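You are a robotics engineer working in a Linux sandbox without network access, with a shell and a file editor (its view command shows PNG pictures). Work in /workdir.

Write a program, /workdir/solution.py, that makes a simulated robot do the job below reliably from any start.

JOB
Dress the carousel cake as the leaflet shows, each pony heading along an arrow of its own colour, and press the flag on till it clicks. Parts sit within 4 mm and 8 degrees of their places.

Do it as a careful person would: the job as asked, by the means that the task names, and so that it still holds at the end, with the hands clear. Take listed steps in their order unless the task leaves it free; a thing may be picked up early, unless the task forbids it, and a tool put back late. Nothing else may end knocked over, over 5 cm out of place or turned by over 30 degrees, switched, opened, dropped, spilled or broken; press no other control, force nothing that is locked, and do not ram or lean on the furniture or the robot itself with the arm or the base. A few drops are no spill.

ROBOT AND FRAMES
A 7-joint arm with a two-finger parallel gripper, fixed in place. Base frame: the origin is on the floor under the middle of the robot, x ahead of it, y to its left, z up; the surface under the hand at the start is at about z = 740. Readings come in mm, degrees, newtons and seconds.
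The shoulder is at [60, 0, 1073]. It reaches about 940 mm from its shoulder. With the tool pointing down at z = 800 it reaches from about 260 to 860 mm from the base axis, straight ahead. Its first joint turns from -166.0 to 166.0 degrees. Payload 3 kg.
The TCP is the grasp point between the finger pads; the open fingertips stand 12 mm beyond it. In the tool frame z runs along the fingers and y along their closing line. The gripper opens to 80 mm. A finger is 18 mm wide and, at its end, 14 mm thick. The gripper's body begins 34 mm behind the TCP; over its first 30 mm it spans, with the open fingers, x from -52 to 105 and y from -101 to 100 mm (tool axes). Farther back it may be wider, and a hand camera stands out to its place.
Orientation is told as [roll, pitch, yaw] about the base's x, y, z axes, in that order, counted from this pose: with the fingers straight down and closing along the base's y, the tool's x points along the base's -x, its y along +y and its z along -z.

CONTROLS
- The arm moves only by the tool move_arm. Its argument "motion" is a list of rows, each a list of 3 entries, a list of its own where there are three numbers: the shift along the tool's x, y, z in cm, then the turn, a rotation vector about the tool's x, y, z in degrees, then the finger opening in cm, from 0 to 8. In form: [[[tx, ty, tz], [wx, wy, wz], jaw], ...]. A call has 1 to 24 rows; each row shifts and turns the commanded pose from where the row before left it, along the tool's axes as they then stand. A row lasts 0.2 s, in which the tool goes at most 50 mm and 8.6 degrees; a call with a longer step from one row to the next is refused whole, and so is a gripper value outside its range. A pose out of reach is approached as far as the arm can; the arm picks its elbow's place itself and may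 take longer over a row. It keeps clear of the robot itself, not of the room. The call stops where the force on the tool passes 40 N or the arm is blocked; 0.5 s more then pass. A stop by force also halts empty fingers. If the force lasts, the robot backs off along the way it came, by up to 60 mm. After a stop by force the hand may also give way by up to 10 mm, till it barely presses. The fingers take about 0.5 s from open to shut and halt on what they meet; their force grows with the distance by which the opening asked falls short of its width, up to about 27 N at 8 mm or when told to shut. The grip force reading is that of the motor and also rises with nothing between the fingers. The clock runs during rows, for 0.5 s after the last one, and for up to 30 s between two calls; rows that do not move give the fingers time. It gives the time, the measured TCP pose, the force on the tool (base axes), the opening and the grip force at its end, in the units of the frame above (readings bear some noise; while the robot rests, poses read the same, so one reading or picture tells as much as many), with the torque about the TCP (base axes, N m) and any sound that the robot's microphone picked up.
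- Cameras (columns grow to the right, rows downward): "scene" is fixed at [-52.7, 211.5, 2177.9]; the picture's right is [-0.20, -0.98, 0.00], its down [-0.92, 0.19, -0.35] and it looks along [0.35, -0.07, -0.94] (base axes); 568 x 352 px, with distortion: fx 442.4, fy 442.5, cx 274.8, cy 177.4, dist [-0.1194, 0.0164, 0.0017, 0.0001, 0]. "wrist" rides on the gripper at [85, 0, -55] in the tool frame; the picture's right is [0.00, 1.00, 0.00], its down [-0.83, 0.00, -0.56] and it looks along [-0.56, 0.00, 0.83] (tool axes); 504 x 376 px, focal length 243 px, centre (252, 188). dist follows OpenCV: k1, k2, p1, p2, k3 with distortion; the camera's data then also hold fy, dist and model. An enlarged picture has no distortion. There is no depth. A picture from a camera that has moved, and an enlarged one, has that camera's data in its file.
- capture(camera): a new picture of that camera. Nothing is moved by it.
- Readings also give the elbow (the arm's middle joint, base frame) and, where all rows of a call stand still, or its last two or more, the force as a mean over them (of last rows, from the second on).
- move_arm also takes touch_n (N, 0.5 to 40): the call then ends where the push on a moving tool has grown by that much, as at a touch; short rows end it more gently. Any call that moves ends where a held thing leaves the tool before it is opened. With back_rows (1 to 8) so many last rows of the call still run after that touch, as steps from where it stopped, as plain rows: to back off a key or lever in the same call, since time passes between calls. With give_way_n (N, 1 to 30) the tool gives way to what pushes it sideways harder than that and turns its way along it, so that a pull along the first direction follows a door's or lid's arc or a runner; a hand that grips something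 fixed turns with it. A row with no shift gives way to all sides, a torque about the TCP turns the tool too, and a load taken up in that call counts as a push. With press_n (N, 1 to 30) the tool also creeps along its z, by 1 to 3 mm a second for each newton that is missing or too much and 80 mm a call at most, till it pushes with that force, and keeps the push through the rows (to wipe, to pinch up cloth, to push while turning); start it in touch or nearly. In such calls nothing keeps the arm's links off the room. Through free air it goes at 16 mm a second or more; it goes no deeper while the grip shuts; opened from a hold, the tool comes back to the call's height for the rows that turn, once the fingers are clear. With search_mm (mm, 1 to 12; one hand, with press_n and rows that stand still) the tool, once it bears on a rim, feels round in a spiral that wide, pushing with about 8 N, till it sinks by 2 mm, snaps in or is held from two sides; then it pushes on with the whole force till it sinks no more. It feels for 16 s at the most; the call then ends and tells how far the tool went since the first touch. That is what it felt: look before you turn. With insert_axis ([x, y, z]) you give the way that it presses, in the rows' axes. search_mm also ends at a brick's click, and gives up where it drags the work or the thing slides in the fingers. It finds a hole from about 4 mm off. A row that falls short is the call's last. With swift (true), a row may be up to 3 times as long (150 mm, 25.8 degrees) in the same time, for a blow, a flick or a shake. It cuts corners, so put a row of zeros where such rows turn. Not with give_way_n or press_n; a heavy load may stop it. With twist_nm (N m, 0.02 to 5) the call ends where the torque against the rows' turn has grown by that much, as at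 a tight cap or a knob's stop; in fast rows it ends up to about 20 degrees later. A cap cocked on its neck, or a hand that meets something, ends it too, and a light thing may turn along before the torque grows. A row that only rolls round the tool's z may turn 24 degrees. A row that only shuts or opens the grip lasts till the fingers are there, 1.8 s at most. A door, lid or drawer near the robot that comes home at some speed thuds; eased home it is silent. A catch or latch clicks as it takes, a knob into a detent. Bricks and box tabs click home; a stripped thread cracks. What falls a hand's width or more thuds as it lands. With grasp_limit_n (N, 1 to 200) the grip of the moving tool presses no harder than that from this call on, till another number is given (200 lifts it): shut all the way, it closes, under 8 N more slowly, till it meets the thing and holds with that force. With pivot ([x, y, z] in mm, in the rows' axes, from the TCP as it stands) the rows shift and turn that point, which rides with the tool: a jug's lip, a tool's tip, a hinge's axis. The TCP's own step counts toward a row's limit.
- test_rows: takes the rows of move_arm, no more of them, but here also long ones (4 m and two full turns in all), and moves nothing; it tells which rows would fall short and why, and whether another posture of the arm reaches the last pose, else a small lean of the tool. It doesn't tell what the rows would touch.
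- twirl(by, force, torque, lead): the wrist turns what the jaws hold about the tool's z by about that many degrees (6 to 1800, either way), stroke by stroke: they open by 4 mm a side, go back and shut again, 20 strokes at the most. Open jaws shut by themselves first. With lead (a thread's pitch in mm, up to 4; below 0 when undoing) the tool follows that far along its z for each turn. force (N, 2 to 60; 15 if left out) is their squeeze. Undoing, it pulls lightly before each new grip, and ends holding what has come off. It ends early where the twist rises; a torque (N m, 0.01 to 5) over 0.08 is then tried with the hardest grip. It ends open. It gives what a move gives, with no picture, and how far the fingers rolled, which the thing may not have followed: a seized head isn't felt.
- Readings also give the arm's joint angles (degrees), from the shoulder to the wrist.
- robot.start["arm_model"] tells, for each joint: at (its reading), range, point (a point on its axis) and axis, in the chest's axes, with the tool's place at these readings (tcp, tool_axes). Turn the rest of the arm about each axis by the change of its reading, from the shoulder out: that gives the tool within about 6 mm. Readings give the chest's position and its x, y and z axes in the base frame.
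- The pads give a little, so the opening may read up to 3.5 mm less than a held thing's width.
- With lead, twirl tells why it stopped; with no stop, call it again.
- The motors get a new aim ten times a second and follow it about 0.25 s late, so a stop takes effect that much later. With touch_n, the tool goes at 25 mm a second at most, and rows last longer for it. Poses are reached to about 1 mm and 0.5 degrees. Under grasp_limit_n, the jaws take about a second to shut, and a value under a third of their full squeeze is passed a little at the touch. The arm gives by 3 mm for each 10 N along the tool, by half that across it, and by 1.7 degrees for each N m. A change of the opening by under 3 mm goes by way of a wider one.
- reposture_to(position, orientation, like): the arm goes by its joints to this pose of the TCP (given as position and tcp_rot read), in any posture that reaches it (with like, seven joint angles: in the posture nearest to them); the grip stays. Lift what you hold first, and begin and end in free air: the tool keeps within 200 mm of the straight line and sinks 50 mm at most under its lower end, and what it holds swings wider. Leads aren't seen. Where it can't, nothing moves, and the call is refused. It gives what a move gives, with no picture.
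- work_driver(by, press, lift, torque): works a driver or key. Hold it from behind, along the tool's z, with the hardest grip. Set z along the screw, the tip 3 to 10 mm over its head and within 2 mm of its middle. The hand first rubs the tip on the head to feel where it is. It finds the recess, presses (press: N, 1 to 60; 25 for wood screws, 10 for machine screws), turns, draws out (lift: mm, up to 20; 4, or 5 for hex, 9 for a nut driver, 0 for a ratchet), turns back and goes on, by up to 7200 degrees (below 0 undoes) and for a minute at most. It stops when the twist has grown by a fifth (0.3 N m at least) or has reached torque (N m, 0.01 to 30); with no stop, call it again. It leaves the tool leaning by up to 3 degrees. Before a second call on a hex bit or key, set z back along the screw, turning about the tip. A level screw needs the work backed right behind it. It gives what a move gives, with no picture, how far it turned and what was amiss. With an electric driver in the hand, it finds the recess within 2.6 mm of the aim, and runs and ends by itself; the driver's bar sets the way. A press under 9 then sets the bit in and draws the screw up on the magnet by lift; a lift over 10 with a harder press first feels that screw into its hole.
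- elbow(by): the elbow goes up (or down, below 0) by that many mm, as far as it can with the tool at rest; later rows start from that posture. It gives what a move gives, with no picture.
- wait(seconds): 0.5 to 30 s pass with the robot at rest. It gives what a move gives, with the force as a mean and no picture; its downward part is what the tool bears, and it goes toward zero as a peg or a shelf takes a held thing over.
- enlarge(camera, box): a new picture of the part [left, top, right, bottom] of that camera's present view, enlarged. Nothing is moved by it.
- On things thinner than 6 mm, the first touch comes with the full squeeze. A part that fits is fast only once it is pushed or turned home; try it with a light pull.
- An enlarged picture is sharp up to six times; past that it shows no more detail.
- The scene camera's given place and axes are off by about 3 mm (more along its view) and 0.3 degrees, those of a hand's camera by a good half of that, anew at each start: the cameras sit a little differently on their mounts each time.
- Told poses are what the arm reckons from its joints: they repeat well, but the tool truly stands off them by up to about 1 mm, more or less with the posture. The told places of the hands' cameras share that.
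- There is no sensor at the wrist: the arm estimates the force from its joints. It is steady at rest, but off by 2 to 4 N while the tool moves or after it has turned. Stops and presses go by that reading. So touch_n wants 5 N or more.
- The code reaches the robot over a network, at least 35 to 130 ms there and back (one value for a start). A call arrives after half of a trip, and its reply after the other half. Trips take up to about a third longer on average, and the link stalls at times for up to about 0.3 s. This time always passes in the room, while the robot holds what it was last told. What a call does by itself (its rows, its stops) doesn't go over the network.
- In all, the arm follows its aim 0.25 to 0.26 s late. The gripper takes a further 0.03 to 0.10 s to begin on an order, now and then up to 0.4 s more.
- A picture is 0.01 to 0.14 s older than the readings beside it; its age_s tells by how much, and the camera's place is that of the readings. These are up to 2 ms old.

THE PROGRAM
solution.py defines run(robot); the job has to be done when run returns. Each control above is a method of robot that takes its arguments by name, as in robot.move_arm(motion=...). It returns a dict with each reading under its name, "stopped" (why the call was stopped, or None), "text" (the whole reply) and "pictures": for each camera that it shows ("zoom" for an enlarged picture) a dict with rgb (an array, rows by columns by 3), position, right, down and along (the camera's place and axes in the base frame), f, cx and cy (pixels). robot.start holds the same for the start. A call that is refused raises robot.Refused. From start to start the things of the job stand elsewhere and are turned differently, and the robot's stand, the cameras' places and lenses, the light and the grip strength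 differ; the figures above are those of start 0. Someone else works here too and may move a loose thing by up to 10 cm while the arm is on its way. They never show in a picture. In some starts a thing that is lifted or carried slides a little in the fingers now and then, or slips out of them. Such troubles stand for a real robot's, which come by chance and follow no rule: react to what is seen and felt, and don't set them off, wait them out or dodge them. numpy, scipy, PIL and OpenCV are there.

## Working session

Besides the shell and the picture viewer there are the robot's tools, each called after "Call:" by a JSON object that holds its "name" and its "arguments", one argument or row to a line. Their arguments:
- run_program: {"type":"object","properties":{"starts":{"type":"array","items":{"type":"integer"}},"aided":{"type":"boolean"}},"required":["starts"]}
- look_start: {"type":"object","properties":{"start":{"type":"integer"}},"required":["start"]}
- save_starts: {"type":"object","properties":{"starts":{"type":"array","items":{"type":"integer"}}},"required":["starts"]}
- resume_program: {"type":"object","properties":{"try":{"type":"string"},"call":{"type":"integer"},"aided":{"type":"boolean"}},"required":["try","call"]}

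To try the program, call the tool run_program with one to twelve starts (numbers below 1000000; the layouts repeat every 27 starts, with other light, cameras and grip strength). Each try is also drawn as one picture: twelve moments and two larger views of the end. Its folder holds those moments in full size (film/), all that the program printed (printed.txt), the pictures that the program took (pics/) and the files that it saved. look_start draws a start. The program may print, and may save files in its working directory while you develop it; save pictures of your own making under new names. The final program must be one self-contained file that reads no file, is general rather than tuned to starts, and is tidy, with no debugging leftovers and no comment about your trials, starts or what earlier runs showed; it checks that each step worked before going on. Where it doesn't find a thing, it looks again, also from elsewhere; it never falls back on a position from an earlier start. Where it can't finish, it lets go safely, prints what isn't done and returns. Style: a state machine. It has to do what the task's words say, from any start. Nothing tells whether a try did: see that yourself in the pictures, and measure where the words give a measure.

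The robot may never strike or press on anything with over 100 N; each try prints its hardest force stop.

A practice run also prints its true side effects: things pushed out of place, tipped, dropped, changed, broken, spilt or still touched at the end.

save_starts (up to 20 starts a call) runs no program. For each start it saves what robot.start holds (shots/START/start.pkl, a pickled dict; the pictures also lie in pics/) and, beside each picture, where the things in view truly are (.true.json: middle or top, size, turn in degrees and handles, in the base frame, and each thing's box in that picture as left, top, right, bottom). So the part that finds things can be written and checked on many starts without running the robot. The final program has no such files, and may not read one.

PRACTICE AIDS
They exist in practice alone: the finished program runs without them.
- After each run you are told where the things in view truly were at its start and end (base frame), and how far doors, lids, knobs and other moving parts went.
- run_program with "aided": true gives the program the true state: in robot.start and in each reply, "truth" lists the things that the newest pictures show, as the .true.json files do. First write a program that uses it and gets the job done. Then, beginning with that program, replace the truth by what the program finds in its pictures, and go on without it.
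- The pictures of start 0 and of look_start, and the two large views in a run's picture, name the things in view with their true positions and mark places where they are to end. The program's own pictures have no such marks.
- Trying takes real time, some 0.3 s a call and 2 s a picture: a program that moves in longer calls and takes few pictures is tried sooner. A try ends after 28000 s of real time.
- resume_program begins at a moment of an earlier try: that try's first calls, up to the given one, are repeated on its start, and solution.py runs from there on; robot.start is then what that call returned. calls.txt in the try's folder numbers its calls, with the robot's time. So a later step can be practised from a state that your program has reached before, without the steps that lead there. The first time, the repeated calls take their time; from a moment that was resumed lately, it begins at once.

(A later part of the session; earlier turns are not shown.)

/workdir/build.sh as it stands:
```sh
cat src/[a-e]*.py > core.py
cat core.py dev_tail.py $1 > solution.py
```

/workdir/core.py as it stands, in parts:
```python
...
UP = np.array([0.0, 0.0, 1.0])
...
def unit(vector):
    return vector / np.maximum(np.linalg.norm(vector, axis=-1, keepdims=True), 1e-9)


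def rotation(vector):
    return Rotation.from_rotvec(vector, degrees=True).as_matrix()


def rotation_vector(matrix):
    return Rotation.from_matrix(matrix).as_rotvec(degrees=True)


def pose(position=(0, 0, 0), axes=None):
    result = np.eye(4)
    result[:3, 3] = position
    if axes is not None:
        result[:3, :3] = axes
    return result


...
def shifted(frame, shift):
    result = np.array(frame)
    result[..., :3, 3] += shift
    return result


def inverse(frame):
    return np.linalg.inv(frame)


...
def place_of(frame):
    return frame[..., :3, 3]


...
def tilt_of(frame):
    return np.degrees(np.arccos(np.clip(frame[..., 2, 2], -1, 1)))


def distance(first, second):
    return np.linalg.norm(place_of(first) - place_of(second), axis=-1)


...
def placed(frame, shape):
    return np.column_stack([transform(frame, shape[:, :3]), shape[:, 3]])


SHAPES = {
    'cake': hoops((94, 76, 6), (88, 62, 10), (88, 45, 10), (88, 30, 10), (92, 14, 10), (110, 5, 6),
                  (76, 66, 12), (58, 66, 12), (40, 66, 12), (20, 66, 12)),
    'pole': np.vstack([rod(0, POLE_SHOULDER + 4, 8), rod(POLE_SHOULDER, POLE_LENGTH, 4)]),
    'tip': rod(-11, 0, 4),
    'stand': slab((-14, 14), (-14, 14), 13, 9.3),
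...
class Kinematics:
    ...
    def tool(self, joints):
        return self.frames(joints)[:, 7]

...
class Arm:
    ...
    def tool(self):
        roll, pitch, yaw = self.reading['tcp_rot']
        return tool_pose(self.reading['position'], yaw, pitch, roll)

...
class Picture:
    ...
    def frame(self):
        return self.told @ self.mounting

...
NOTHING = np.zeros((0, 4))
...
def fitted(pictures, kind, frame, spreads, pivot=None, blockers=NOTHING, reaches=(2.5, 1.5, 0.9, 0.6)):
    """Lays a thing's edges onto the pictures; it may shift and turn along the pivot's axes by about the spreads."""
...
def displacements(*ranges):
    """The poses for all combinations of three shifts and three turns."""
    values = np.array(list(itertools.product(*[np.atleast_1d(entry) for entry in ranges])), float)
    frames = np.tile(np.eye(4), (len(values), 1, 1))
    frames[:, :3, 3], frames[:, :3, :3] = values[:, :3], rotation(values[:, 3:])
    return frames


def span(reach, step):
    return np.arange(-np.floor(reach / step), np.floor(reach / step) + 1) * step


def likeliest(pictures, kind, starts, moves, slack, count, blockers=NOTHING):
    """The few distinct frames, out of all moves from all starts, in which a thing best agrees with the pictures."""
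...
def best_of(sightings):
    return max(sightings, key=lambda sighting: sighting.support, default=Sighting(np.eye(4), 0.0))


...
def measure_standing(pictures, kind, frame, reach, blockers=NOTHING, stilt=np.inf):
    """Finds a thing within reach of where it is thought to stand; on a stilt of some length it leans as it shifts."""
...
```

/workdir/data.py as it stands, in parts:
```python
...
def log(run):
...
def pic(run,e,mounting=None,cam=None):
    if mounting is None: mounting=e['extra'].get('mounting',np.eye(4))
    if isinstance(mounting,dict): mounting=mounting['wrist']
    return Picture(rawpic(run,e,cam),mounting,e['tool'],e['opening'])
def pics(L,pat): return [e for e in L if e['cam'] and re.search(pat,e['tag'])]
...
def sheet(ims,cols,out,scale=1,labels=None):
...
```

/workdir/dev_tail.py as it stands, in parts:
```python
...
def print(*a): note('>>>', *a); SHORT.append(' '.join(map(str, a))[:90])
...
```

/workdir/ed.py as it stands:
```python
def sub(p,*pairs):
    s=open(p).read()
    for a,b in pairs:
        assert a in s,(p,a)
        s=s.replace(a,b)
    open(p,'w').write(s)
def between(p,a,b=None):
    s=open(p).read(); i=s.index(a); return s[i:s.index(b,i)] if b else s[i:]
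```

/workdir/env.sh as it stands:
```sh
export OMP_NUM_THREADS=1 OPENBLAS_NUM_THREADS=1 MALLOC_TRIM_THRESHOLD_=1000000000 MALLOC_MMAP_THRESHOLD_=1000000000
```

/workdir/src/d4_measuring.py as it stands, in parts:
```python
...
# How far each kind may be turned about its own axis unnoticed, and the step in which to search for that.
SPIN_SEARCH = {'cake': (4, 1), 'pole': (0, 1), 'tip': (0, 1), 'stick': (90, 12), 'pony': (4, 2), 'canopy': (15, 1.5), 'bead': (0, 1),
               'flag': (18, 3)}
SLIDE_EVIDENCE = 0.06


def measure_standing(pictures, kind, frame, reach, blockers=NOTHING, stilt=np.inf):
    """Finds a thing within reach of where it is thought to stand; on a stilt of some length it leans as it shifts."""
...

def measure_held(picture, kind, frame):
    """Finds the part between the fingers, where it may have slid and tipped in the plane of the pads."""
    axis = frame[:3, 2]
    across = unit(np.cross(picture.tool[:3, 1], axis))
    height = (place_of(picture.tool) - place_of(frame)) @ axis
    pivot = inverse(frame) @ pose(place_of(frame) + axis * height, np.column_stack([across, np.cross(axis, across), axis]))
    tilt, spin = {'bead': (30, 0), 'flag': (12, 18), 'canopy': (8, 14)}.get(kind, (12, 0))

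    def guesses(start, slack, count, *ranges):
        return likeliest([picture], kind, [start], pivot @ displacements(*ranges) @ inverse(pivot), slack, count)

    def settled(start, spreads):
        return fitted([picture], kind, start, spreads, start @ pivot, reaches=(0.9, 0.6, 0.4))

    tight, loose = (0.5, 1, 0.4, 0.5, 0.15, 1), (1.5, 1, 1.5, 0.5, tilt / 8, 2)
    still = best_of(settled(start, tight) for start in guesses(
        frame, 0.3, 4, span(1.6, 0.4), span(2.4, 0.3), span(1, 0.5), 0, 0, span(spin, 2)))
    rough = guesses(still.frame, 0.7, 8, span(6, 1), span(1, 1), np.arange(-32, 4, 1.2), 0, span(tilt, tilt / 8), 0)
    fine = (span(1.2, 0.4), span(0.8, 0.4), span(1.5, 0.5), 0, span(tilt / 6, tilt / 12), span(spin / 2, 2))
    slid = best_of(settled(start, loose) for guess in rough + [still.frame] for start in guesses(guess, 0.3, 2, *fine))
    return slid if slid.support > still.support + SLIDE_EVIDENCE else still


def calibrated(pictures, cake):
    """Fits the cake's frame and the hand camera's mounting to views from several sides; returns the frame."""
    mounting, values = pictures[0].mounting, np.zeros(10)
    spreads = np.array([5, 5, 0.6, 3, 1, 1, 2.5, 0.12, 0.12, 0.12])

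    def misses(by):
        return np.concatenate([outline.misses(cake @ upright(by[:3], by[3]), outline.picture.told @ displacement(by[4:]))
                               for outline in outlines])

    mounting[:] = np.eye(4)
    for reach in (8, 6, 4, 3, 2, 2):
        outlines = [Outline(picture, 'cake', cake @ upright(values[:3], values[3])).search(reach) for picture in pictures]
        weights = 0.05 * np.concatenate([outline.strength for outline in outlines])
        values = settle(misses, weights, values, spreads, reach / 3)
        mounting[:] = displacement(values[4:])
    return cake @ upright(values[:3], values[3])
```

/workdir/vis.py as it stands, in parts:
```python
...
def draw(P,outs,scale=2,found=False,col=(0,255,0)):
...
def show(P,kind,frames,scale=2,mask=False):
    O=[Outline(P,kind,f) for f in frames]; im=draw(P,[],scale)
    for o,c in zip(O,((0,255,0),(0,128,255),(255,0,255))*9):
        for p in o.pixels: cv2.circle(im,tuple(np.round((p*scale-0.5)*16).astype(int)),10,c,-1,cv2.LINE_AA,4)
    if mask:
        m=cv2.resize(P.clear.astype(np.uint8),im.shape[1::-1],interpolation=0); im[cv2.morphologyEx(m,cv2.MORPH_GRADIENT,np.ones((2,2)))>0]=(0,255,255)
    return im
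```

View /workdir/pics/s.png

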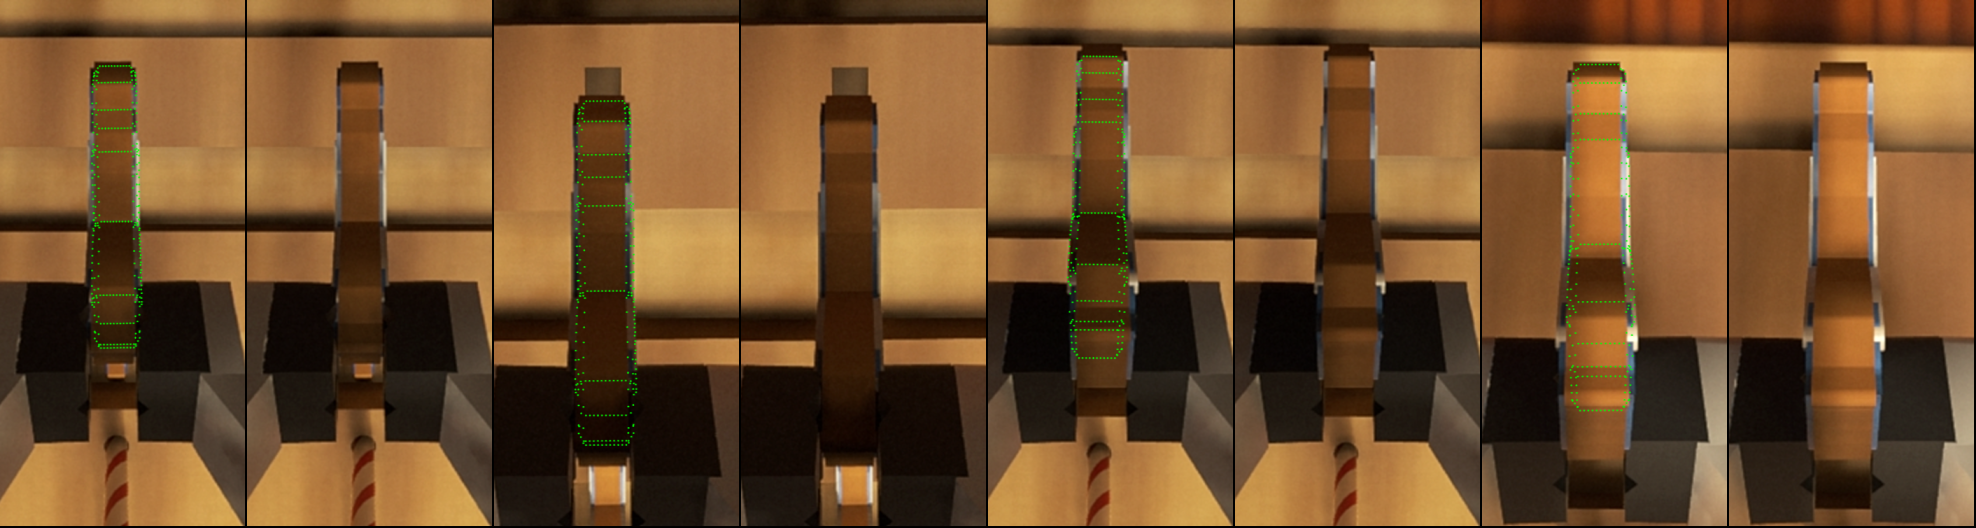

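```bash
cd /workdir && . ./env.sh && sed -n 1,200p src/d2_models.py && cat > t36.py <<'E'
from vis import *
r='runs/025_start36'; L=log(r); ims=[]
E={x['n']:x for x in L}
f0=E[88]['extra']['frame']
for ns in ((85,),(100,102,106,108),(123,128)):
    P=[pic(r,E[n]) for n in ns]
    moves=displacements(span(14,1),span(1,.5),np.arange(-2,15,1.),0,span(30,2),0)
    S=[fitted(P,'pony',s,(1,1,1,.1,2,.5),s,reaches=(1,.7,.5)) for s in likeliest(P,'pony',[f0],moves,0.4,6)]
    S.sort(key=lambda s:-s.support)
    for s in S[:4]:
        d=inverse(f0)@s.frame; print(ns,round(s.support,2),np.round(place_of(d),1),np.round(rotation_vector(d[:3,:3]),1))
    for p in P[:2]: ims+= [show(p,'pony',[S[0].frame],2)[:,400:600],draw(p,[],2)[:,400:600]]
sheet(ims,10,'pics/s.png',0.9)
E
python t36.py
```

```text
# ----------------------------------------------------------------------------------------------
# What the things look like: the edges that each shows to an eye, in the thing's own frame
# ----------------------------------------------------------------------------------------------
def ring(radius, height, spacing=1.5):
    """Points on a level circle, with its direction at each."""
    points = circle(radius, height, int(6.3 * radius / spacing))
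    return points, unit(np.cross(UP, points))


def joined(edges):
    return tuple(np.vstack(column) for column in zip(*edges))


class Marks:
    """Edges that lie on a surface."""

    def __init__(self, *edges):
        self.lines = joined(edges)

    def edges(self, eye):
        return self.lines

    def holds(self, points):
        return np.zeros(points.shape[:-1], bool)


class Turned:
    """A solid turned about z; the profile lists (radius, height) from the bottom up."""

    def __init__(self, profile, spacing=1.5):
        self.profile = np.array(profile, float)
        samples, directions = along_outline(self.profile, spacing, closed=False)
        steep = directions[:, 1] > 0.05
        self.samples, self.normals = samples[steep], directions[steep, ::-1] * [1, -1]

    def edges(self, eye):
        (radius, height), (outward, upward) = self.samples.T, self.normals.T
        cosine = (radius - upward / outward * (eye[2] - height)) / max(np.hypot(*eye[:2]), 1e-6)
        edges = []
        for side in (-1, 1):
            level = heading(bearing(eye) + side * np.degrees(np.arccos(np.clip(cosine, -1, 1))))
            points = level * radius[:, None] + np.outer(height, UP)
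            directions = unit(np.cross(level * outward[:, None] + np.outer(upward, UP), eye - points))
            edges.append((points[np.abs(cosine) < 1], directions[np.abs(cosine) < 1]))
        return joined(edges)

    def holds(self, points):
        radius = np.interp(points[..., 2], self.profile[:, 1], self.profile[:, 0], left=0, right=0)
        return np.hypot(points[..., 0], points[..., 1]) < radius - 0.3


class Ball:
    """A ball on the z axis, cut off above and below at a distance from its middle."""

    def __init__(self, radius, height, cut=np.inf):
        self.radius, self.middle, self.cut = radius, UP * height, cut

    def edges(self, eye):
        sight = eye - self.middle
        sine = self.radius / np.linalg.norm(sight)
        across = unit(np.cross(sight, [0.01, 1, 0]))
        axes = np.array([across, np.cross(unit(sight), across), unit(sight)])
        points, directions = ring(self.radius * np.sqrt(1 - sine ** 2), self.radius * sine, 1.0)
        points, directions = points @ axes, directions @ axes
        whole = np.abs(points[:, 2]) < self.cut
        return points[whole] + self.middle, directions[whole]

    def holds(self, points):
        offsets = points - self.middle
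        return (np.linalg.norm(offsets, axis=-1) < self.radius - 0.3) & (np.abs(offsets[..., 2]) < self.cut - 0.1)


class Plate:
    """An outline in the x-z plane, given a thickness along y."""

    def __init__(self, outline, thickness, spacing=1.5):
        self.outline, self.half = np.array(outline, float), thickness / 2
        points, directions = along_outline(self.outline, spacing)
        self.faces = [(in_xz(points, y), in_xz(directions)) for y in (-self.half, self.half)]
        self.across = np.linspace(0.35 - self.half, self.half - 0.35, int(thickness / 0.55))
        self.sides = np.diff(self.outline @ [1, 1j], append=self.outline[0] @ [1, 1j])
        self.origin = self.outline.min(0) - 1
        mask = np.zeros(((self.outline.max(0) + 1 - self.origin) * 8).astype(int)[::-1], np.uint8)
        cv2.fillPoly(mask, [((self.outline - self.origin) * 8).astype(np.int32)], 1)
        self.mask = ndimage.binary_erosion(mask, iterations=2).T

    def edges(self, eye):
        facing = (((eye[::2] - self.outline) @ [1, 1j]) / self.sides).imag > 0
        sharp = np.abs(np.angle(self.sides / np.roll(self.sides, 1), deg=True)) > 25
        corners = self.outline[sharp | (facing != np.roll(facing, 1))]
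        return joined(self.faces + [(in_xz(corners, y), np.tile([0, 1.0, 0], (len(corners), 1))) for y in self.across])

    def holds(self, points):
        cells = np.clip((points[..., ::2] - self.origin) * 8, 0, np.array(self.mask.shape) - 1).astype(int)
        return self.mask[cells[..., 0], cells[..., 1]] & (np.abs(points[..., 1]) < self.half - 0.1)


def visible_edges(pieces, eye):
    """The edges of the pieces that none of them hides from the eye."""
    points, directions = joined([piece.edges(eye) for piece in pieces])
    ray = points[:, None] + unit(eye - points)[:, None] * (0.5 * np.arange(28) ** 1.6)[:, None]
    hidden = np.any([piece.holds(ray).any(1) for piece in pieces], 0)
    return points[~hidden], directions[~hidden]


ARROW = np.array([(-20, -8.5), (13.9, -8.5), (13.9, -13), (27.5, 0), (13.9, 13), (13.9, 8.5), (-20, 8.5)])
SLOT = np.array([(-13.5, -4.5), (13.5, -4.5), (13.5, 4.5), (-13.5, 4.5)])


def on_icing(outline, index):
    """An outline given along an arrow, in the cake's frame."""
    arrow = upright(heading(60.0 * index) * RING_RADIUS + UP * CAKE_HEIGHT, 60 * index + 90)
    return transform(arrow, np.pad(outline, ((0, 0), (0, 1))))


def icing_marks():
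    edges = [ring(12.1, CAKE_HEIGHT, 2.5)]
    for index in range(6):
        points, directions = ring(9.2, CAKE_HEIGHT, 2.5)
        edges += [(points + heading(60.0 * index + 30) * RING_RADIUS, directions),
                  along_outline(on_icing(ARROW, index), 2.5)]
    return Marks(*edges)


def spiral(start):
    """One edge of a red stripe on a candy stick."""
    heights = np.arange(4.0, 132, 1.5)
    outward = heading((heights - start) * 360 / STRIPE_LEAD)
    return outward * 4.92 + np.outer(heights, UP), unit(np.cross(UP, outward) * 31 / STRIPE_LEAD + UP)


def on_roof(angles, radii):
    """Points on the canopy's cone."""
    return heading(angles) * radii[..., None] + UP * (49.8 - (radii[..., None] - 12.9) * 0.455)


STRIPE_LEAD = 41.5
PONY_ICING = [
    (-15.8, 19), (-10.9, 19), (-10, 29.5), (-2, 27.7), (6.8, 28.5), (8, 19), (12.9, 19), (12, 29.9), (15.2, 35.2),
    (16.3, 43.8), (21.9, 40.9), (24, 42.4), (24, 45.3), (17.1, 54.2), (16.5, 58), (14.3, 55.6), (9.5, 54.7), (5.8, 49.4),
    (3, 40.9), (-6.2, 40.75), (-13, 42.55), (-17, 41.1), (-21.1, 43.1), (-24.1, 39.2), (-24.1, 29.9), (-22.5, 30.3),
    (-21.2, 38), (-16.9, 34.3), (-15.1, 28)]
SADDLE = [(-11.5, 40.2), (-10.5, 36.6), (-7.7, 33.8), (-4, 32.9), (-0.3, 33.8), (2.5, 36.6), (3.5, 40.2)]
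MANE = [(2.9, 42), (3.9, 40.4), (5.7, 41), (8.5, 48), (12.4, 52.8), (11.9, 54.6), (9.9, 54.7), (5.5, 49.4)]
LOOKS = {
    'board': [Marks(along_outline(CORNERS[[0, 2, 6, 4]] * (*BOARD_HALF, 0), 12))],
    'cake': [icing_marks()],
    'pole': [Turned([(6.5, 0), (7.9, 1.5), (7.9, 161.8), (3.95, 161.81), (3.95, 218.8), (2.5, 221.8)], 2.5),
             Marks(ring(7.9, 1.5, 0.5), ring(7.9, 161.8, 0.7), ring(3.95, 161.8, 0.7), ring(2.5, 221.8, 0.5))],
    'tip': [Turned([(3.95, -11), (3.95, -3), (2.5, 0)], 0.3), Marks(ring(2.5, 0, 0.4))],
    'stick': [Turned([(3.4, 0), (4.92, 1.5), (4.92, 132.3), (3.5, 135.3)], 2.5),
              Marks(ring(4.92, 1.5, 0.4), ring(3.5, 135.3, 0.3),
                    *[spiral(start + turn * STRIPE_LEAD) for start in (15.1, 22.5) for turn in (0, 0.5)])],
    'pony': [Plate(PONY_OUTLINE, 6.44, 2.5), Plate(PONY_ICING, 7.9, 2.5), Plate(SADDLE, 8.8), Plate(MANE, 8.8)],
    'canopy': [Turned([(90.85, 14.3), (12.9, 49.8), (12.9, 71.7)]),
               Marks(ring(90.85, 14.3, 5), ring(12.9, 49.8), ring(12.9, 71.7), ring(5.1, 71.7, 1),
                     *[along_outline(on_roof(np.full(2, angle), np.array([16, 90])), 5, closed=False)
                       for angle in np.arange(0.0, 360, 30)])],
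    'bead': [Ball(12.45, 9.85, 10), Marks(ring(5.1, 19.85, 0.7))],
    'flag': [Turned([(7.9, 0), (7.9, 21), (1.95, 24.5), (1.95, 62)]), Ball(3.4, 64.3),
             Marks(ring(7.9, 0, 1), ring(7.9, 21, 1)), Plate([(2, 37.2), (37.9, 48.5), (2, 60.2)], 1.3)],
}
(85,) 0.67 [ 0. -0.  0.] [ 0.  -0.1 -0. ]
(85,) 0.66 [ 0.4  0.  -0.2] [ 0.  -0.5 -0. ]
(85,) 0.64 [-0.5 -0.  -0.6] [ 0.   0.8 -0. ]
(85,) 0.63 [-1.1 -0.  -0. ] [ 0.   1.4 -0. ]
(100, 102, 106, 108) 0.51 [2.1 0.3 3.3] [ -0.1 -20.6   0.4]
(100, 102, 106, 108) 0.51 [2.1 0.3 3.4] [ -0.1 -20.6   0.5]
(100, 102, 106, 108) 0.51 [2.3 0.2 4.2] [ -0.1 -21.    0.4]
(100, 102, 106, 108) 0.51 [2.2 0.3 4.2] [ -0.1 -20.9   0.4]
(123, 128) 0.53 [-0.9 -0.   0.6] [-0.  0.  0.]
(123, 128) 0.53 [-0.7 -0.   0.6] [-0.  -0.2  0. ]
(123, 128) 0.53 [-0.8 -0.   0.7] [-0. -0.  0.]
(123, 128) 0.53 [-1.  -0.   0.8] [-0.   0.1  0. ]
```

View /workdir/pics/s.png

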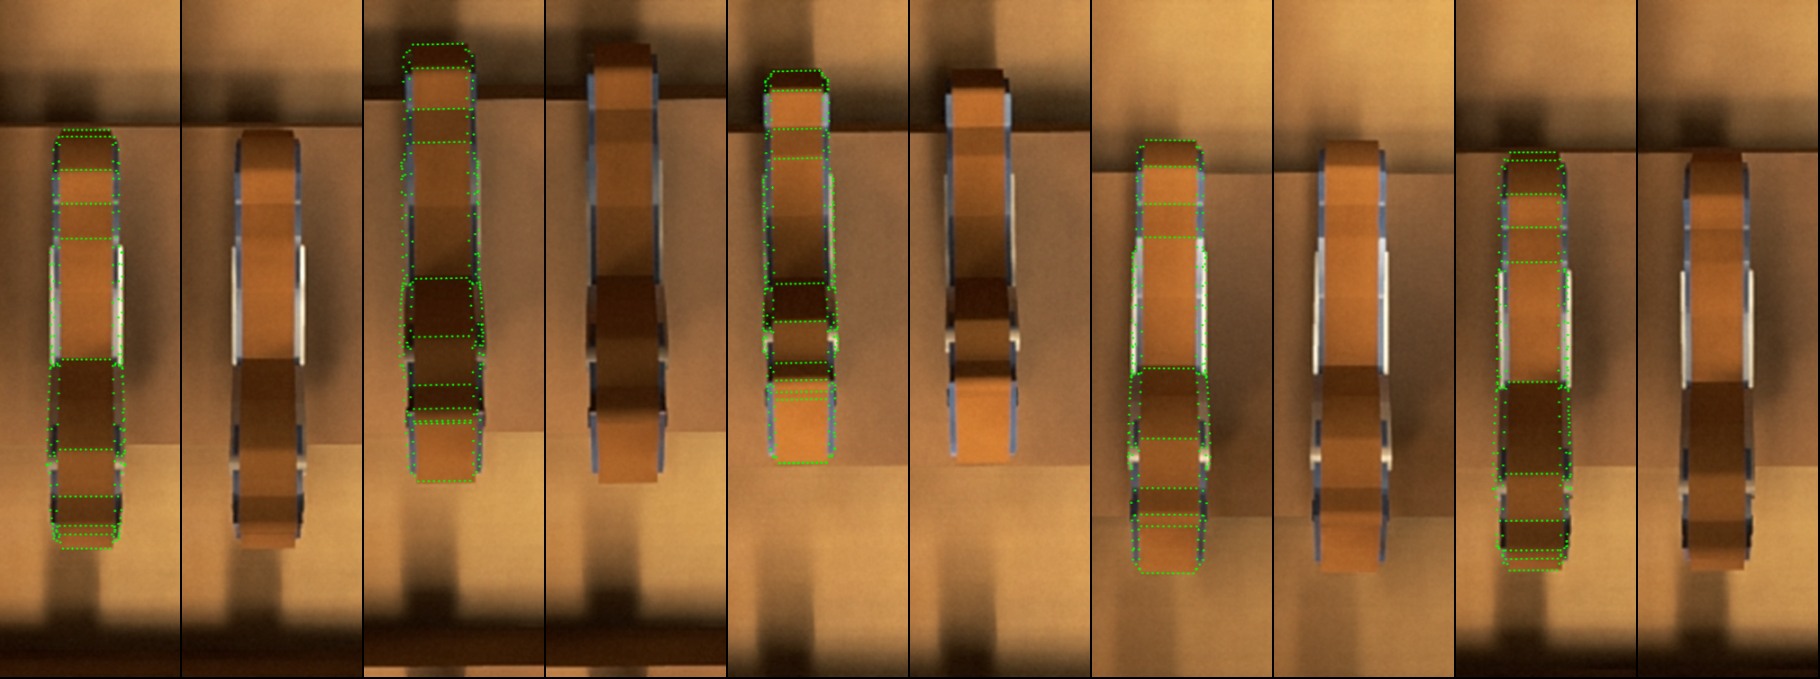

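```bash
cd /workdir && . ./env.sh
cat > t36.py <<'E'
from vis import *
import time
def tipped(pictures, frame):
    moves = displacements(span(5, 1), span(1, 0.5), np.arange(0, 9.0), 0, span(30, 2), 0)
    return best_of(fitted(pictures, 'pony', s, (1, 1, 1, 0.1, 2, 0.5), s, NOTHING, (1, 0.7, 0.5)) for s in likeliest(pictures, 'pony', [frame], moves, 0.4, 4))
for r in ['runs/025_start36','runs/025_start72','runs/025_start39','runs/025_start41','runs/025_start79']:
    L=log(r); out=[]
    for e in pics(L,'pony.*(APPROACH|VERIFY)'):
        P=pic(r,e); f=e['extra']['frame']; t=time.time()
        u=measure_standing([P],'pony',f,3); v=tipped([P],f)
        out.append(f"{e['n']}:{u.support:.2f}/{v.support-u.support:+.2f}/{tilt_of(v.frame):.0f}")
    print(r[-7:],' '.join(out),f'{time.time()-t:.1f}s')
E
python t36.py
```

```text
start36 63:0.69/+0.01/0 79:0.59/+0.03/1 85:0.67/+0.00/0 100:0.30/+0.32/21 102:0.33/+0.33/21 106:0.29/+0.35/21 108:0.32/+0.31/22 123:0.67/-0.00/0 128:0.66/-0.00/0 145:0.65/+0.00/0 151:0.63/-0.00/0 169:0.59/+0.04/1 177:0.61/+0.00/0 194:0.63/+0.00/0 200:0.53/+0.02/0 216:0.61/+0.02/1 222:0.69/+0.00/0 240:0.55/+0.03/1 0.8s
start72 69:0.63/-0.00/0 87:0.64/-0.00/0 94:0.65/-0.00/0 113:0.64/+0.00/0 120:0.63/-0.01/0 139:0.58/+0.04/1 147:0.55/+0.02/1 165:0.61/+0.01/1 173:0.59/+0.01/1 189:0.60/-0.01/1 195:0.59/-0.00/0 212:0.61/+0.03/1 218:0.54/+0.01/0 256:0.57/-0.15/0 262:0.67/+0.00/0 280:0.64/+0.00/0 1.0s
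start39 64:0.72/-0.00/0 81:0.61/+0.00/0 87:0.64/+0.00/0 104:0.66/+0.00/0 110:0.63/+0.01/0 128:0.60/+0.04/1 136:0.71/+0.01/0 154:0.58/+0.03/1 160:0.51/+0.01/1 178:0.59/+0.04/1 185:0.53/-0.01/2 208:0.59/+0.03/1 214:0.68/+0.01/1 232:0.62/+0.01/0 1.2s
start41 94:0.68/-0.00/0 110:0.62/+0.02/0 116:0.64/+0.00/0 133:0.65/+0.00/0 139:0.63/+0.00/0 158:0.58/+0.03/1 166:0.62/+0.01/0 182:0.58/+0.02/1 188:0.54/-0.01/0 205:0.59/+0.02/0 210:0.70/+0.00/0 228:0.58/+0.03/1 1.4s
start79 109:0.64/-0.00/0 126:0.54/+0.01/1 132:0.64/+0.01/0 149:0.54/+0.02/0 155:0.63/+0.00/0 172:0.58/+0.02/0 179:0.51/-0.01/0 197:0.53/-0.01/1 204:0.56/+0.00/0 221:0.58/+0.01/0 228:0.56/+0.01/0 245:0.51/+0.03/1 0.9s
```

```bash
cd /workdir && . ./env.sh && cat ev_hand.py ed.py; python - <<'E'
from ed import *
sub('src/d4_measuring.py',
("""    height = (place_of(picture.tool) - place_of(frame)) @ axis
    pivot = inverse(frame) @ pose(place_of(frame) + axis * height, np.column_stack([across, np.cross(axis, across), axis]))
    tilt, spin = {'bead': (30, 0), 'flag': (12, 18), 'canopy': (8, 14)}.get(kind, (12, 0))
""",
"""    pivot = inverse(frame) @ pose(place_of(frame), np.column_stack([across, np.cross(axis, across), axis]))
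    pivot = pivot @ pose(place_of(inverse(frame @ pivot) @ picture.tool) * (kind == 'pony', 0, 1))
    sway, tilt, step, spin = PLAY_IN_HAND[kind]
"""),
("""    rough = guesses(still.frame, 0.7, 8, span(6, 1), span(1, 1), np.arange(-32, 4, 1.2), 0, span(tilt, tilt / 8), 0)
    fine = (span(1.2, 0.4), span(0.8, 0.4), span(1.5, 0.5), 0, span(tilt / 6, tilt / 12), span(spin / 2, 2))
""",
"""    rough = guesses(still.frame, 0.7, 8, span(sway, 1), span(1, 1), np.arange(-32, 4, 1.2), 0, span(tilt, step), 0)
    fine = (span(1.2, 0.4), span(0.8, 0.4), span(1.5, 0.5), 0, span(1.4 * step, 0.7 * step), span(spin / 2, 2))
"""),
("(1.5, 1, 1.5, 0.5, tilt / 8, 2)","(1.5, 1, 1.5, 0.5, step, 2)"),
("""SPIN_SEARCH = {'cake': (4, 1), 'pole': (0, 1), 'tip': (0, 1), 'stick': (90, 12), 'pony': (4, 2), 'canopy': (15, 1.5), 'bead': (0, 1),
               'flag': (18, 3)}
""",
"""SPIN_SEARCH = {'cake': (4, 1), 'pole': (0, 1), 'tip': (0, 1), 'stick': (90, 12), 'pony': (4, 2), 'canopy': (15, 1.5),
               'bead': (0, 1), 'flag': (18, 3)}
# How far each kind may shift sideways and tip between the pads, the step in which to search for that, and its spin.
PLAY_IN_HAND = {'pole': (6, 12, 1.5, 0), 'stick': (6, 12, 1.5, 0), 'pony': (9, 36, 2.4, 0), 'canopy': (6, 8, 1, 14),
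                'bead': (6, 30, 3.75, 0), 'flag': (6, 12, 1.5, 18)}
"""),
("""def measure_held(""",
'''def measure_tipped(picture, frame, blockers):
    """Finds a pony that may have jammed askew in its slot."""
    moves = displacements(span(5, 1), span(1, 0.5), np.arange(9.0), 0, span(30, 2), 0)
    return best_of(fitted([picture], 'pony', start, (1, 1, 1, 0.1, 2, 0.5), start, blockers, (1, 0.7, 0.5))
                   for start in likeliest([picture], 'pony', [frame], moves, 0.4, 4, blockers))


def measure_held('''))
E
sh build.sh; cat > t36.py <<'E'
from vis import *
import time
r='runs/025_start36'; L=log(r); ims=[]
for n in (91,94,114,117):
    e=[x for x in L if x['n']==n][0]; P=pic(r,e); held=e['extra']['held']; f=P.tool@held; t=time.time()
    s=measure_held(P,'pony',f)
    print(n,round(s.support,2),np.round(place_of(inverse(s.frame)@P.tool),1),np.round(rotation_vector((inverse(f)@s.frame)[:3,:3]),1), e['opening'],time.time()-t)
    im=show(P,'pony',[s.frame],2); ims.append(im[:,330:680])
    raw=draw(P,[],2); ims.append(raw[:,330:680])
sheet(ims,8,'pics/s.png',0.7)
E
python t36.py
```

```text
from vis import *
import sys,time
KINDS=('pony','stick','pole','canopy','bead','flag')
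def truth_for(e,kind,f):
    T=[t for t in e['reply'].get('truth',[]) if kind in t['name']]
    mid=lambda t: transform(f,np.array([[15. if kind=='flag' else 0,0,t['size'][2]/2]]))[0]
    if not T: return None,None
    t=min(T,key=lambda t:np.linalg.norm(np.array(t['centre'])-mid(t))); return t,np.array(t['centre'])-mid(t)
if __name__=='__main__':
  out=[]
  for r in runs(sys.argv[1]):
    L=log(r); M,c=mounted(r,L)
    for e in pics(L,sys.argv[2]):
        if e['kw']['camera']!='wrist': continue
        k=e['extra']['kind']; f=e['extra']['frame']; P=pic(r,e,M); t0=time.time()
        tag=e['tag'].split(':')[1]
        if k=='stick':
            t,d=truth_for(e,k,f)
            if t: f=f@upright((0,0,0),t['yaw']-yaw_of(f))
        s=measure_standing([P],k,f@upright((1.5,-2,0),2),lean=0.5 if tag=='placed' else 0) if tag in('pre','placed') else measure_held(P,k,f)
        t,d=truth_for(e,k,s.frame); R=e['tool'][:3,:3]; lv=np.column_stack([unit(np.cross(R[:,1],UP)),R[:,1],UP])
        foot=(place_of(s.frame)-place_of(f))@lv
        out.append(dict(still=getattr(s,'still',s).support,sframe=getattr(s,'still',s).frame,run=r,n=e['n'],tag=e['tag'],kind=k,sup=s.support,foot=foot,tilt=tilt_of(s.frame),ttilt=t and t['tilt'],err=None if t is None else d@lv,dt=time.time()-t0,frame=s.frame,yaw=None if t is None else wrap(yaw_of(s.frame)-t['yaw'])))
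  pickle.dump(out,open(sys.argv[3],'wb'))
def sub(p,*pairs):
    s=open(p).read()
    for a,b in pairs:
        assert a in s,(p,a)
        s=s.replace(a,b)
    open(p,'w').write(s)
def between(p,a,b=None):
    s=open(p).read(); i=s.index(a); return s[i:s.index(b,i)] if b else s[i:]
91 0.46 [ 8.1 -0.2 74.6] [ 0.1 11.6  0.6] 7.3 4.292556285858154
94 0.42 [ 8.2 -0.1 75.4] [ 0.1 -0.  -0.1] 7.3 4.3170166015625
114 0.52 [24.8 -0.1 42.4] [ -0.2 -16.7  -0.5] 7.3 4.355429649353027
117 0.39 [25.7 -1.2 55.2] [-0.1  0.   0.7] 7.3 4.189813613891602
```

View /workdir/pics/s.png

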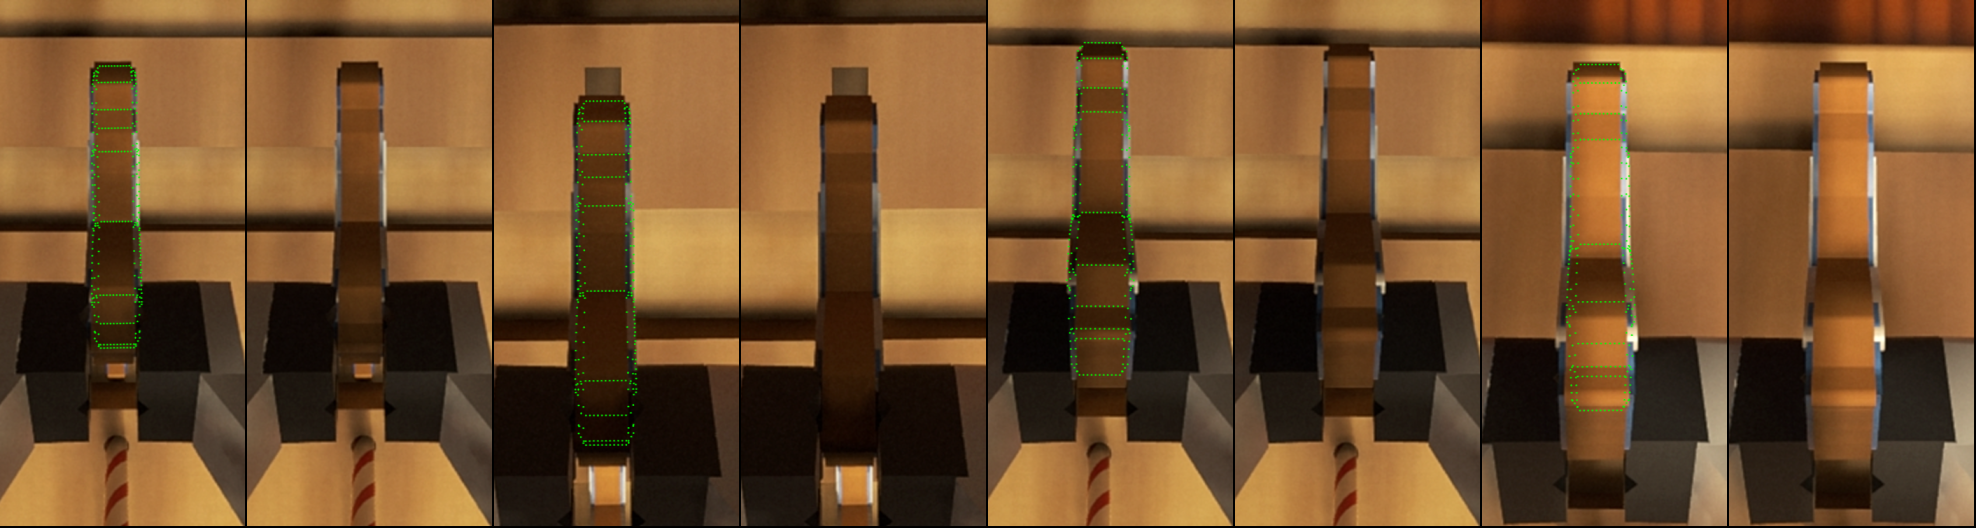

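```bash
cd /workdir && . ./env.sh && cat > t36.py <<'E'
from vis import *
import time
r='runs/025_start36'; L=log(r); ims=[]
E={x['n']:x for x in L}
for n in (91,94,117):
    e=E[n]; P=pic(r,e); held=E[91]['extra']['held']; f=P.tool@held
    g=pose((16,0,47)); starts=[f@g@pose(axes=rotation([0,t,0]))@inverse(g) for t in range(-60,61,10)]
    S=[]
    for s0 in starts:
        moves=g@displacements(span(16,1),span(1,1),np.arange(-32,8,1.2),0,span(5,2.5),0)@inverse(g)
        for s in likeliest([P],'pony',[s0],moves,0.6,3):
            s=likeliest([P],'pony',[s],g@displacements(span(1.2,.4),span(.8,.4),span(1.5,.5),0,span(2,1),0)@inverse(g),0.3,1)[0]
            S.append(fitted([P],'pony',s,(1.5,1,1.5,.5,2,2),s@g,reaches=(.9,.6,.4)))
    S.sort(key=lambda s:-s.support)
    for s in S[:7]: print(n,round(s.support,2),np.round(place_of(inverse(s.frame)@P.tool),1),np.round(rotation_vector((inverse(f)@s.frame)[:3,:3]),1))
    c=lambda im: im[:, im.shape[1]//2-130:im.shape[1]//2+130]
    ims+=[c(show(P,'pony',[S[0].frame],3)),c(draw(P,[],3))]
sheet(ims,6,'pics/s.png',0.9)
E
python t36.py
```

```text
91 0.61 [20.5  0.2 58. ] [ 0.  -5.1  0.1]
91 0.61 [20.4  0.2 58. ] [ 0.  -5.1  0.1]
91 0.59 [20.2  0.2 58.7] [ 0.  -4.5  0.1]
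91 0.43 [26.1 -0.1 57.1] [ -0.2 -22.1   1. ]
91 0.43 [17.8  0.4 65.3] [ 0.   1.5 -0.2]
91 0.41 [ 8.1  0.4 74.6] [ 0.  11.7  0.3]
91 0.41 [25.8  0.1 54.1] [ -0.1 -23.5   0.6]
94 0.54 [21.6  0.2 57.5] [-0.  -7.9  0.2]
94 0.44 [ 9.7  0.9 76.5] [-0.1  7.6 -0.5]
94 0.43 [ 9.   0.9 76.5] [-0.1  9.1 -0.5]
94 0.42 [ 0.8 -0.1 44.7] [-1.  55.3 -1. ]
94 0.42 [13.4  1.  70. ] [ 0.2 -8.  -0.3]
94 0.41 [ 4.4 -0.2 78.5] [ 0.1 17.6  0.6]
94 0.41 [14.1  1.  74.8] [-0.1 -1.7 -0.4]
117 0.69 [23.9 -0.5 37.4] [ -0.5 -20.8  -0.1]
117 0.57 [24.4 -0.7 39.4] [ -0.2 -19.    0.1]
117 0.41 [22.3 -0.1 46.1] [ -0.2 -24.6   0.1]
117 0.41 [24.4 -1.2 73.8] [ 0.2 15.3  0.6]
117 0.4 [ 7.2 -0.6 63.3] [ 0.1 28.4  0.1]
117 0.39 [10.5 -0.5 60.6] [ 0.2 21.  -0.1]
117 0.38 [ 0.9 -0.6 66.9] [ 0.1 47.4 -0.3]
```

View /workdir/pics/s.png

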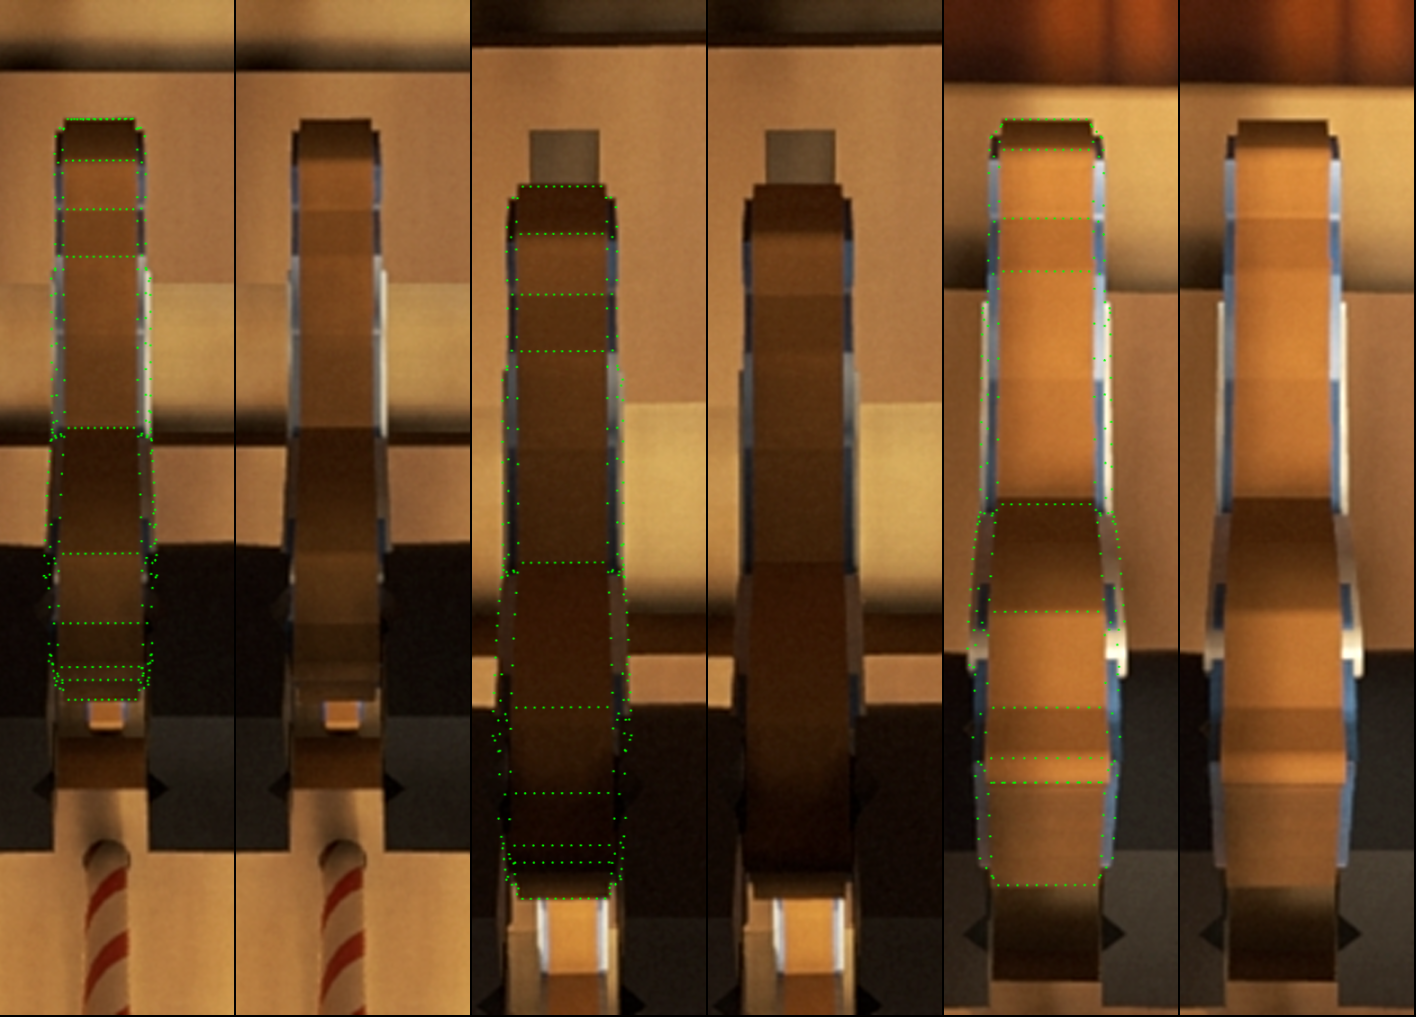

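```bash
cd /workdir && . ./env.sh && for f in runs/0{16,17,18,19,20,21,22,23,24,25}_*/out.txt; do awk -v f=$f '/^[a-z].*:(LIFT|AIM)/{tag=$0} /measure_held/{s=$0; gsub(/[][]/," ",s); n=split(s,a," "); if (a[6]^2+a[7]^2+a[8]^2>12 || a[10]>2.5) print f, tag, $0}' $f; done | cut -c6-170; python - <<'E'
from ed import *
old=between('src/d4_measuring.py','def measure_held(','def calibrated(')
new='''def between_pads(tool, kind, frame):
    """Whether the pads would have a hold on a part in this frame."""
    local = placed(inverse(tool) @ frame, SHAPES[kind])
    return (np.abs(local[:, (0, 2)] - (0, 3)) < 9 + local[:, 3:]).all(1).any()


def measure_held(picture, kind, frame):
    """Finds the part between the fingers, where it may have slid and tipped in the plane of the pads."""
    axis = frame[:3, 2]
    across = unit(np.cross(picture.tool[:3, 1], axis))
    pivot = inverse(frame) @ pose(place_of(frame), np.column_stack([across, np.cross(axis, across), axis]))
    pivot = pivot @ pose(place_of(inverse(frame @ pivot) @ picture.tool) * (kind == 'pony', 0, 1))
    sway, tilts, spin = PLAY_IN_HAND[kind]

    def moves(*ranges):
        return pivot @ displacements(*ranges) @ inverse(pivot)

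    def settled(guess, count, spreads, *ranges):
        return best_of(fitted([picture], kind, start, spreads, start @ pivot, reaches=(0.9, 0.6, 0.4))
                       for start in likeliest([picture], kind, [guess], moves(*ranges), 0.3, count))

    still = settled(frame, 4, (0.5, 1, 0.4, 0.5, 0.15, 1),
                    span(1.6, 0.4), span(2.4, 0.3), span(1, 0.5), 0, 0, span(spin, 2))
    guesses = [still.frame]
    for start in still.frame @ moves(0, 0, (-26, -14, -2), 0, tilts, 0):
        guesses += likeliest([picture], kind, [start],
                             moves(span(sway, 1), span(1, 1), span(6, 1.2), 0, span(5.2, 1.7), 0), 0.6, 2)
    slid = best_of(settled(guess, 1, (1.5, 1, 1.5, 0.5, 2, 2),
                           span(1.2, 0.4), span(0.8, 0.4), span(1.5, 0.5), 0, span(2, 1), span(spin / 2, 2))
                   for guess in guesses if between_pads(picture.tool, kind, guess))
    return slid if slid.support > still.support + SLIDE_EVIDENCE else still


'''
sub('src/d4_measuring.py',(old,new),(between('src/d4_measuring.py','# How far each kind may shift sideways','SLIDE_EVIDENCE'),
"""# How far each kind may shift sideways between the pads, the tilts round which to search for it, and its spin.
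PLAY_IN_HAND = {'pole': (6, span(6, 6), 0), 'stick': (6, span(10, 10), 0), 'pony': (9, span(30, 10), 0),
                'canopy': (6, 0, 14), 'bead': (6, span(20, 10), 0), 'flag': (6, span(10, 10), 18)}
"""))
E
sh build.sh
```

```text
021_start30/out.txt blue pony 8:AIM n117 t201.2      measure_held pony support 0.55 moved [ 0.4  2.4 -1.6] tilt 4.0 yaw -0.2
021_start33/out.txt bead:LIFT n44 t73.8      measure_held bead support 0.72 moved [ 0.1 -1.3 -0.4] tilt 2.9 yaw 0.0
021_start48/out.txt stick 5:LIFT n273 t431.4      measure_held stick support 0.71 moved [  0.1   1.2 -20.8] tilt 0.5 yaw -2.0
021_start48/out.txt bead:LIFT n398 t607.6      measure_held bead support 0.79 moved [ 0.8 -1.5  0.4] tilt 3.0 yaw 0.0
021_start55/out.txt pink pony 10:AIM n97 t166.4      measure_held pony support 0.56 moved [ 0.8  0.9 -3.2] tilt 3.2 yaw 0.0
021_start55/out.txt yellow pony 12:AIM n120 t203.0      measure_held pony support 0.55 moved [-3.3  1.3 -2.3] tilt 4.8 yaw 0.0
021_start55/out.txt yellow pony 13:AIM n218 t353.8      measure_held pony support 0.54 moved [ 1.8 -1.1 -1.4] tilt 4.2 yaw 0.0
021_start55/out.txt stick 2:LIFT n236 t377.8      measure_held stick support 0.63 moved [ -0.    0.9 -21.2] tilt 1.1 yaw -1.4
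021_start55/out.txt stick 3:LIFT n277 t433.8      measure_held stick support 0.60 moved [ -1.2  -0.2 -20. ] tilt 1.2 yaw -0.6
024_start5/out.txt       measure_held flag support 0.42 moved [-4.5  0.2  1.9] tilt 0.8 yaw -3.5
024_start5/out.txt       measure_held flag support 0.61 moved [ 4.5 -0.2  1.6] tilt 1.9 yaw 16.2
024_start5/out.txt       measure_held flag support 0.55 moved [-1.4  1.5  0.9] tilt 3.3 yaw 11.8
025_start35/out.txt pink pony 10:LIFT n426 t531.5      measure_held pony support 0.69 moved [-0.4  2.7 -2. ] tilt 4.6 yaw -0.1
025_start35/out.txt yellow pony 12:AIM n455 t573.0      measure_held pony support 0.57 moved [-2.3  1.1 -1.8] tilt 4.1 yaw -0.2
025_start36/out.txt blue pony 8:LIFT n88 t133.2      measure_held pony support 0.46 moved [ -4.7   4.9 -24.5] tilt 11.7 yaw 0.6
025_start36/out.txt blue pony 8:LIFT n111 t162.7      measure_held pony support 0.40 moved [  3.8  -4.3 -11.7] tilt 13.7 yaw -0.6
025_start40/out.txt yellow pony 12:LIFT n205 t314.1      measure_held pony support 0.58 moved [-2.   0.7 -1.3] tilt 3.7 yaw 0.1
025_start57/out.txt blue pony 9:LIFT n113 t170.4      measure_held pony support 0.64 moved [ 0.1  2.2 -0.8] tilt 2.9 yaw -0.1
025_start57/out.txt stick 4:LIFT n277 t393.5      measure_held stick support 0.60 moved [ -0.1   0.6 -27.3] tilt 0.5 yaw -1.1awk: fatal: cannot open file `runs/016_*/out.txt' for reading: No such file or directory
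awk: fatal: cannot open file `runs/017_*/out.txt' for reading: No such file or directory
awk: fatal: cannot open file `runs/018_*/out.txt' for reading: No such file or directory
awk: fatal: cannot open file `runs/019_*/out.txt' for reading: No such file or directory
awk: fatal: cannot open file `runs/020_*/out.txt' for reading: No such file or directory
```

```bash
cd /workdir && . ./env.sh && cat > th.py <<'E'
from vis import *
import time,sys
rng=np.random.default_rng(int(sys.argv[1]))
for r in sys.argv[2:]:
    r='runs/'+r; L=log(r); bad=0;n=0; T=[]
    for e in pics(L,'LIFT'):
        P=pic(r,e); k=e['extra']['kind']; f=P.tool@e['extra']['held']; t=time.time()
        s=measure_held(P,k,f); T.append(time.time()-t); d=inverse(f)@s.frame
        if distance(f,s.frame)>2.5 or tilt_of(d)>2.5: print('  real',r[-7:],e['n'],k,round(s.support,2),np.round(place_of(d),1),round(tilt_of(d),1)); continue
        if k=='pony' or rng.random()<.5:
            up=rng.uniform(3,{'pony':22,'bead':8,'canopy':10}.get(k,28)); t=rng.uniform(-1,1)*{'pony':25,'canopy':3}.get(k,8)
            g=pose(place_of(P.tool)); wrong=shifted(g@pose(axes=rotation(P.tool[:3,1]*t))@inverse(g)@s.frame,UP*up)
            w=measure_held(P,k,wrong); n+=1
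            if distance(w.frame,s.frame)>2.5: bad+=1; print('  MISS',r[-7:],e['n'],k,f'up {up:.0f} t {t:.0f}',round(s.support,2),round(w.support,2),np.round(place_of(inverse(s.frame)@w.frame),1))
    print(r,n,'tests',bad,'bad',np.round(np.percentile(T,[50,100]),1),flush=True)
E
(timeout 560 python th.py 1 025_start36 025_start57 > h1.txt 2>&1 &) ; timeout 560 python th.py 2 021_start55 025_start35 > h2.txt 2>&1; sleep 5; cat h1.txt h2.txt
```

```text
  real start36 91 pony 0.61 [  1.2  -0.2 -12.5] 5.3
  real start36 114 pony 0.55 [4.4 0.2 0.1] 16.9
  MISS start36 228 pony up 13 t -9 0.66 0.49 [-5.1  0.4 -5.1]
runs/025_start36 10 tests 1 bad [ 3.8 10.5]
  MISS start57 93 pony up 15 t 21 0.61 0.47 [ 6.1 -0.1 -1.5]
  real start57 116 pony 0.63 [-2.2  0.1 -0.8] 2.9
  MISS start57 140 pony up 4 t 1 0.64 0.5 [ 5.8  0.1 -1.8]
  real start57 280 stick 0.6 [  0.8   0.1 -28.5] 1.2
runs/025_start57 9 tests 2 bad [2.  6.2]
  real start55 239 stick 0.63 [  0.9  -0.  -20.7] 0.9
  real start55 280 stick 0.6 [ -0.    1.2 -19.9] 1.1
  MISS start55 366 stick up 26 t -0 0.66 0.68 [ 0.1 -0.  20.3]
runs/021_start55 11 tests 1 bad [ 2.2 10.6]
  real start35 429 pony 0.69 [-3.1 -0.4 -2.4] 4.9
  MISS start35 554 pony up 19 t -0 0.49 0.49 [-3.1  0.1 -2.4]
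  MISS start35 664 stick up 25 t 5 0.64 0.65 [-0.   0.1 20.5]
runs/025_start35 12 tests 2 bad [2.4 5.9]
```

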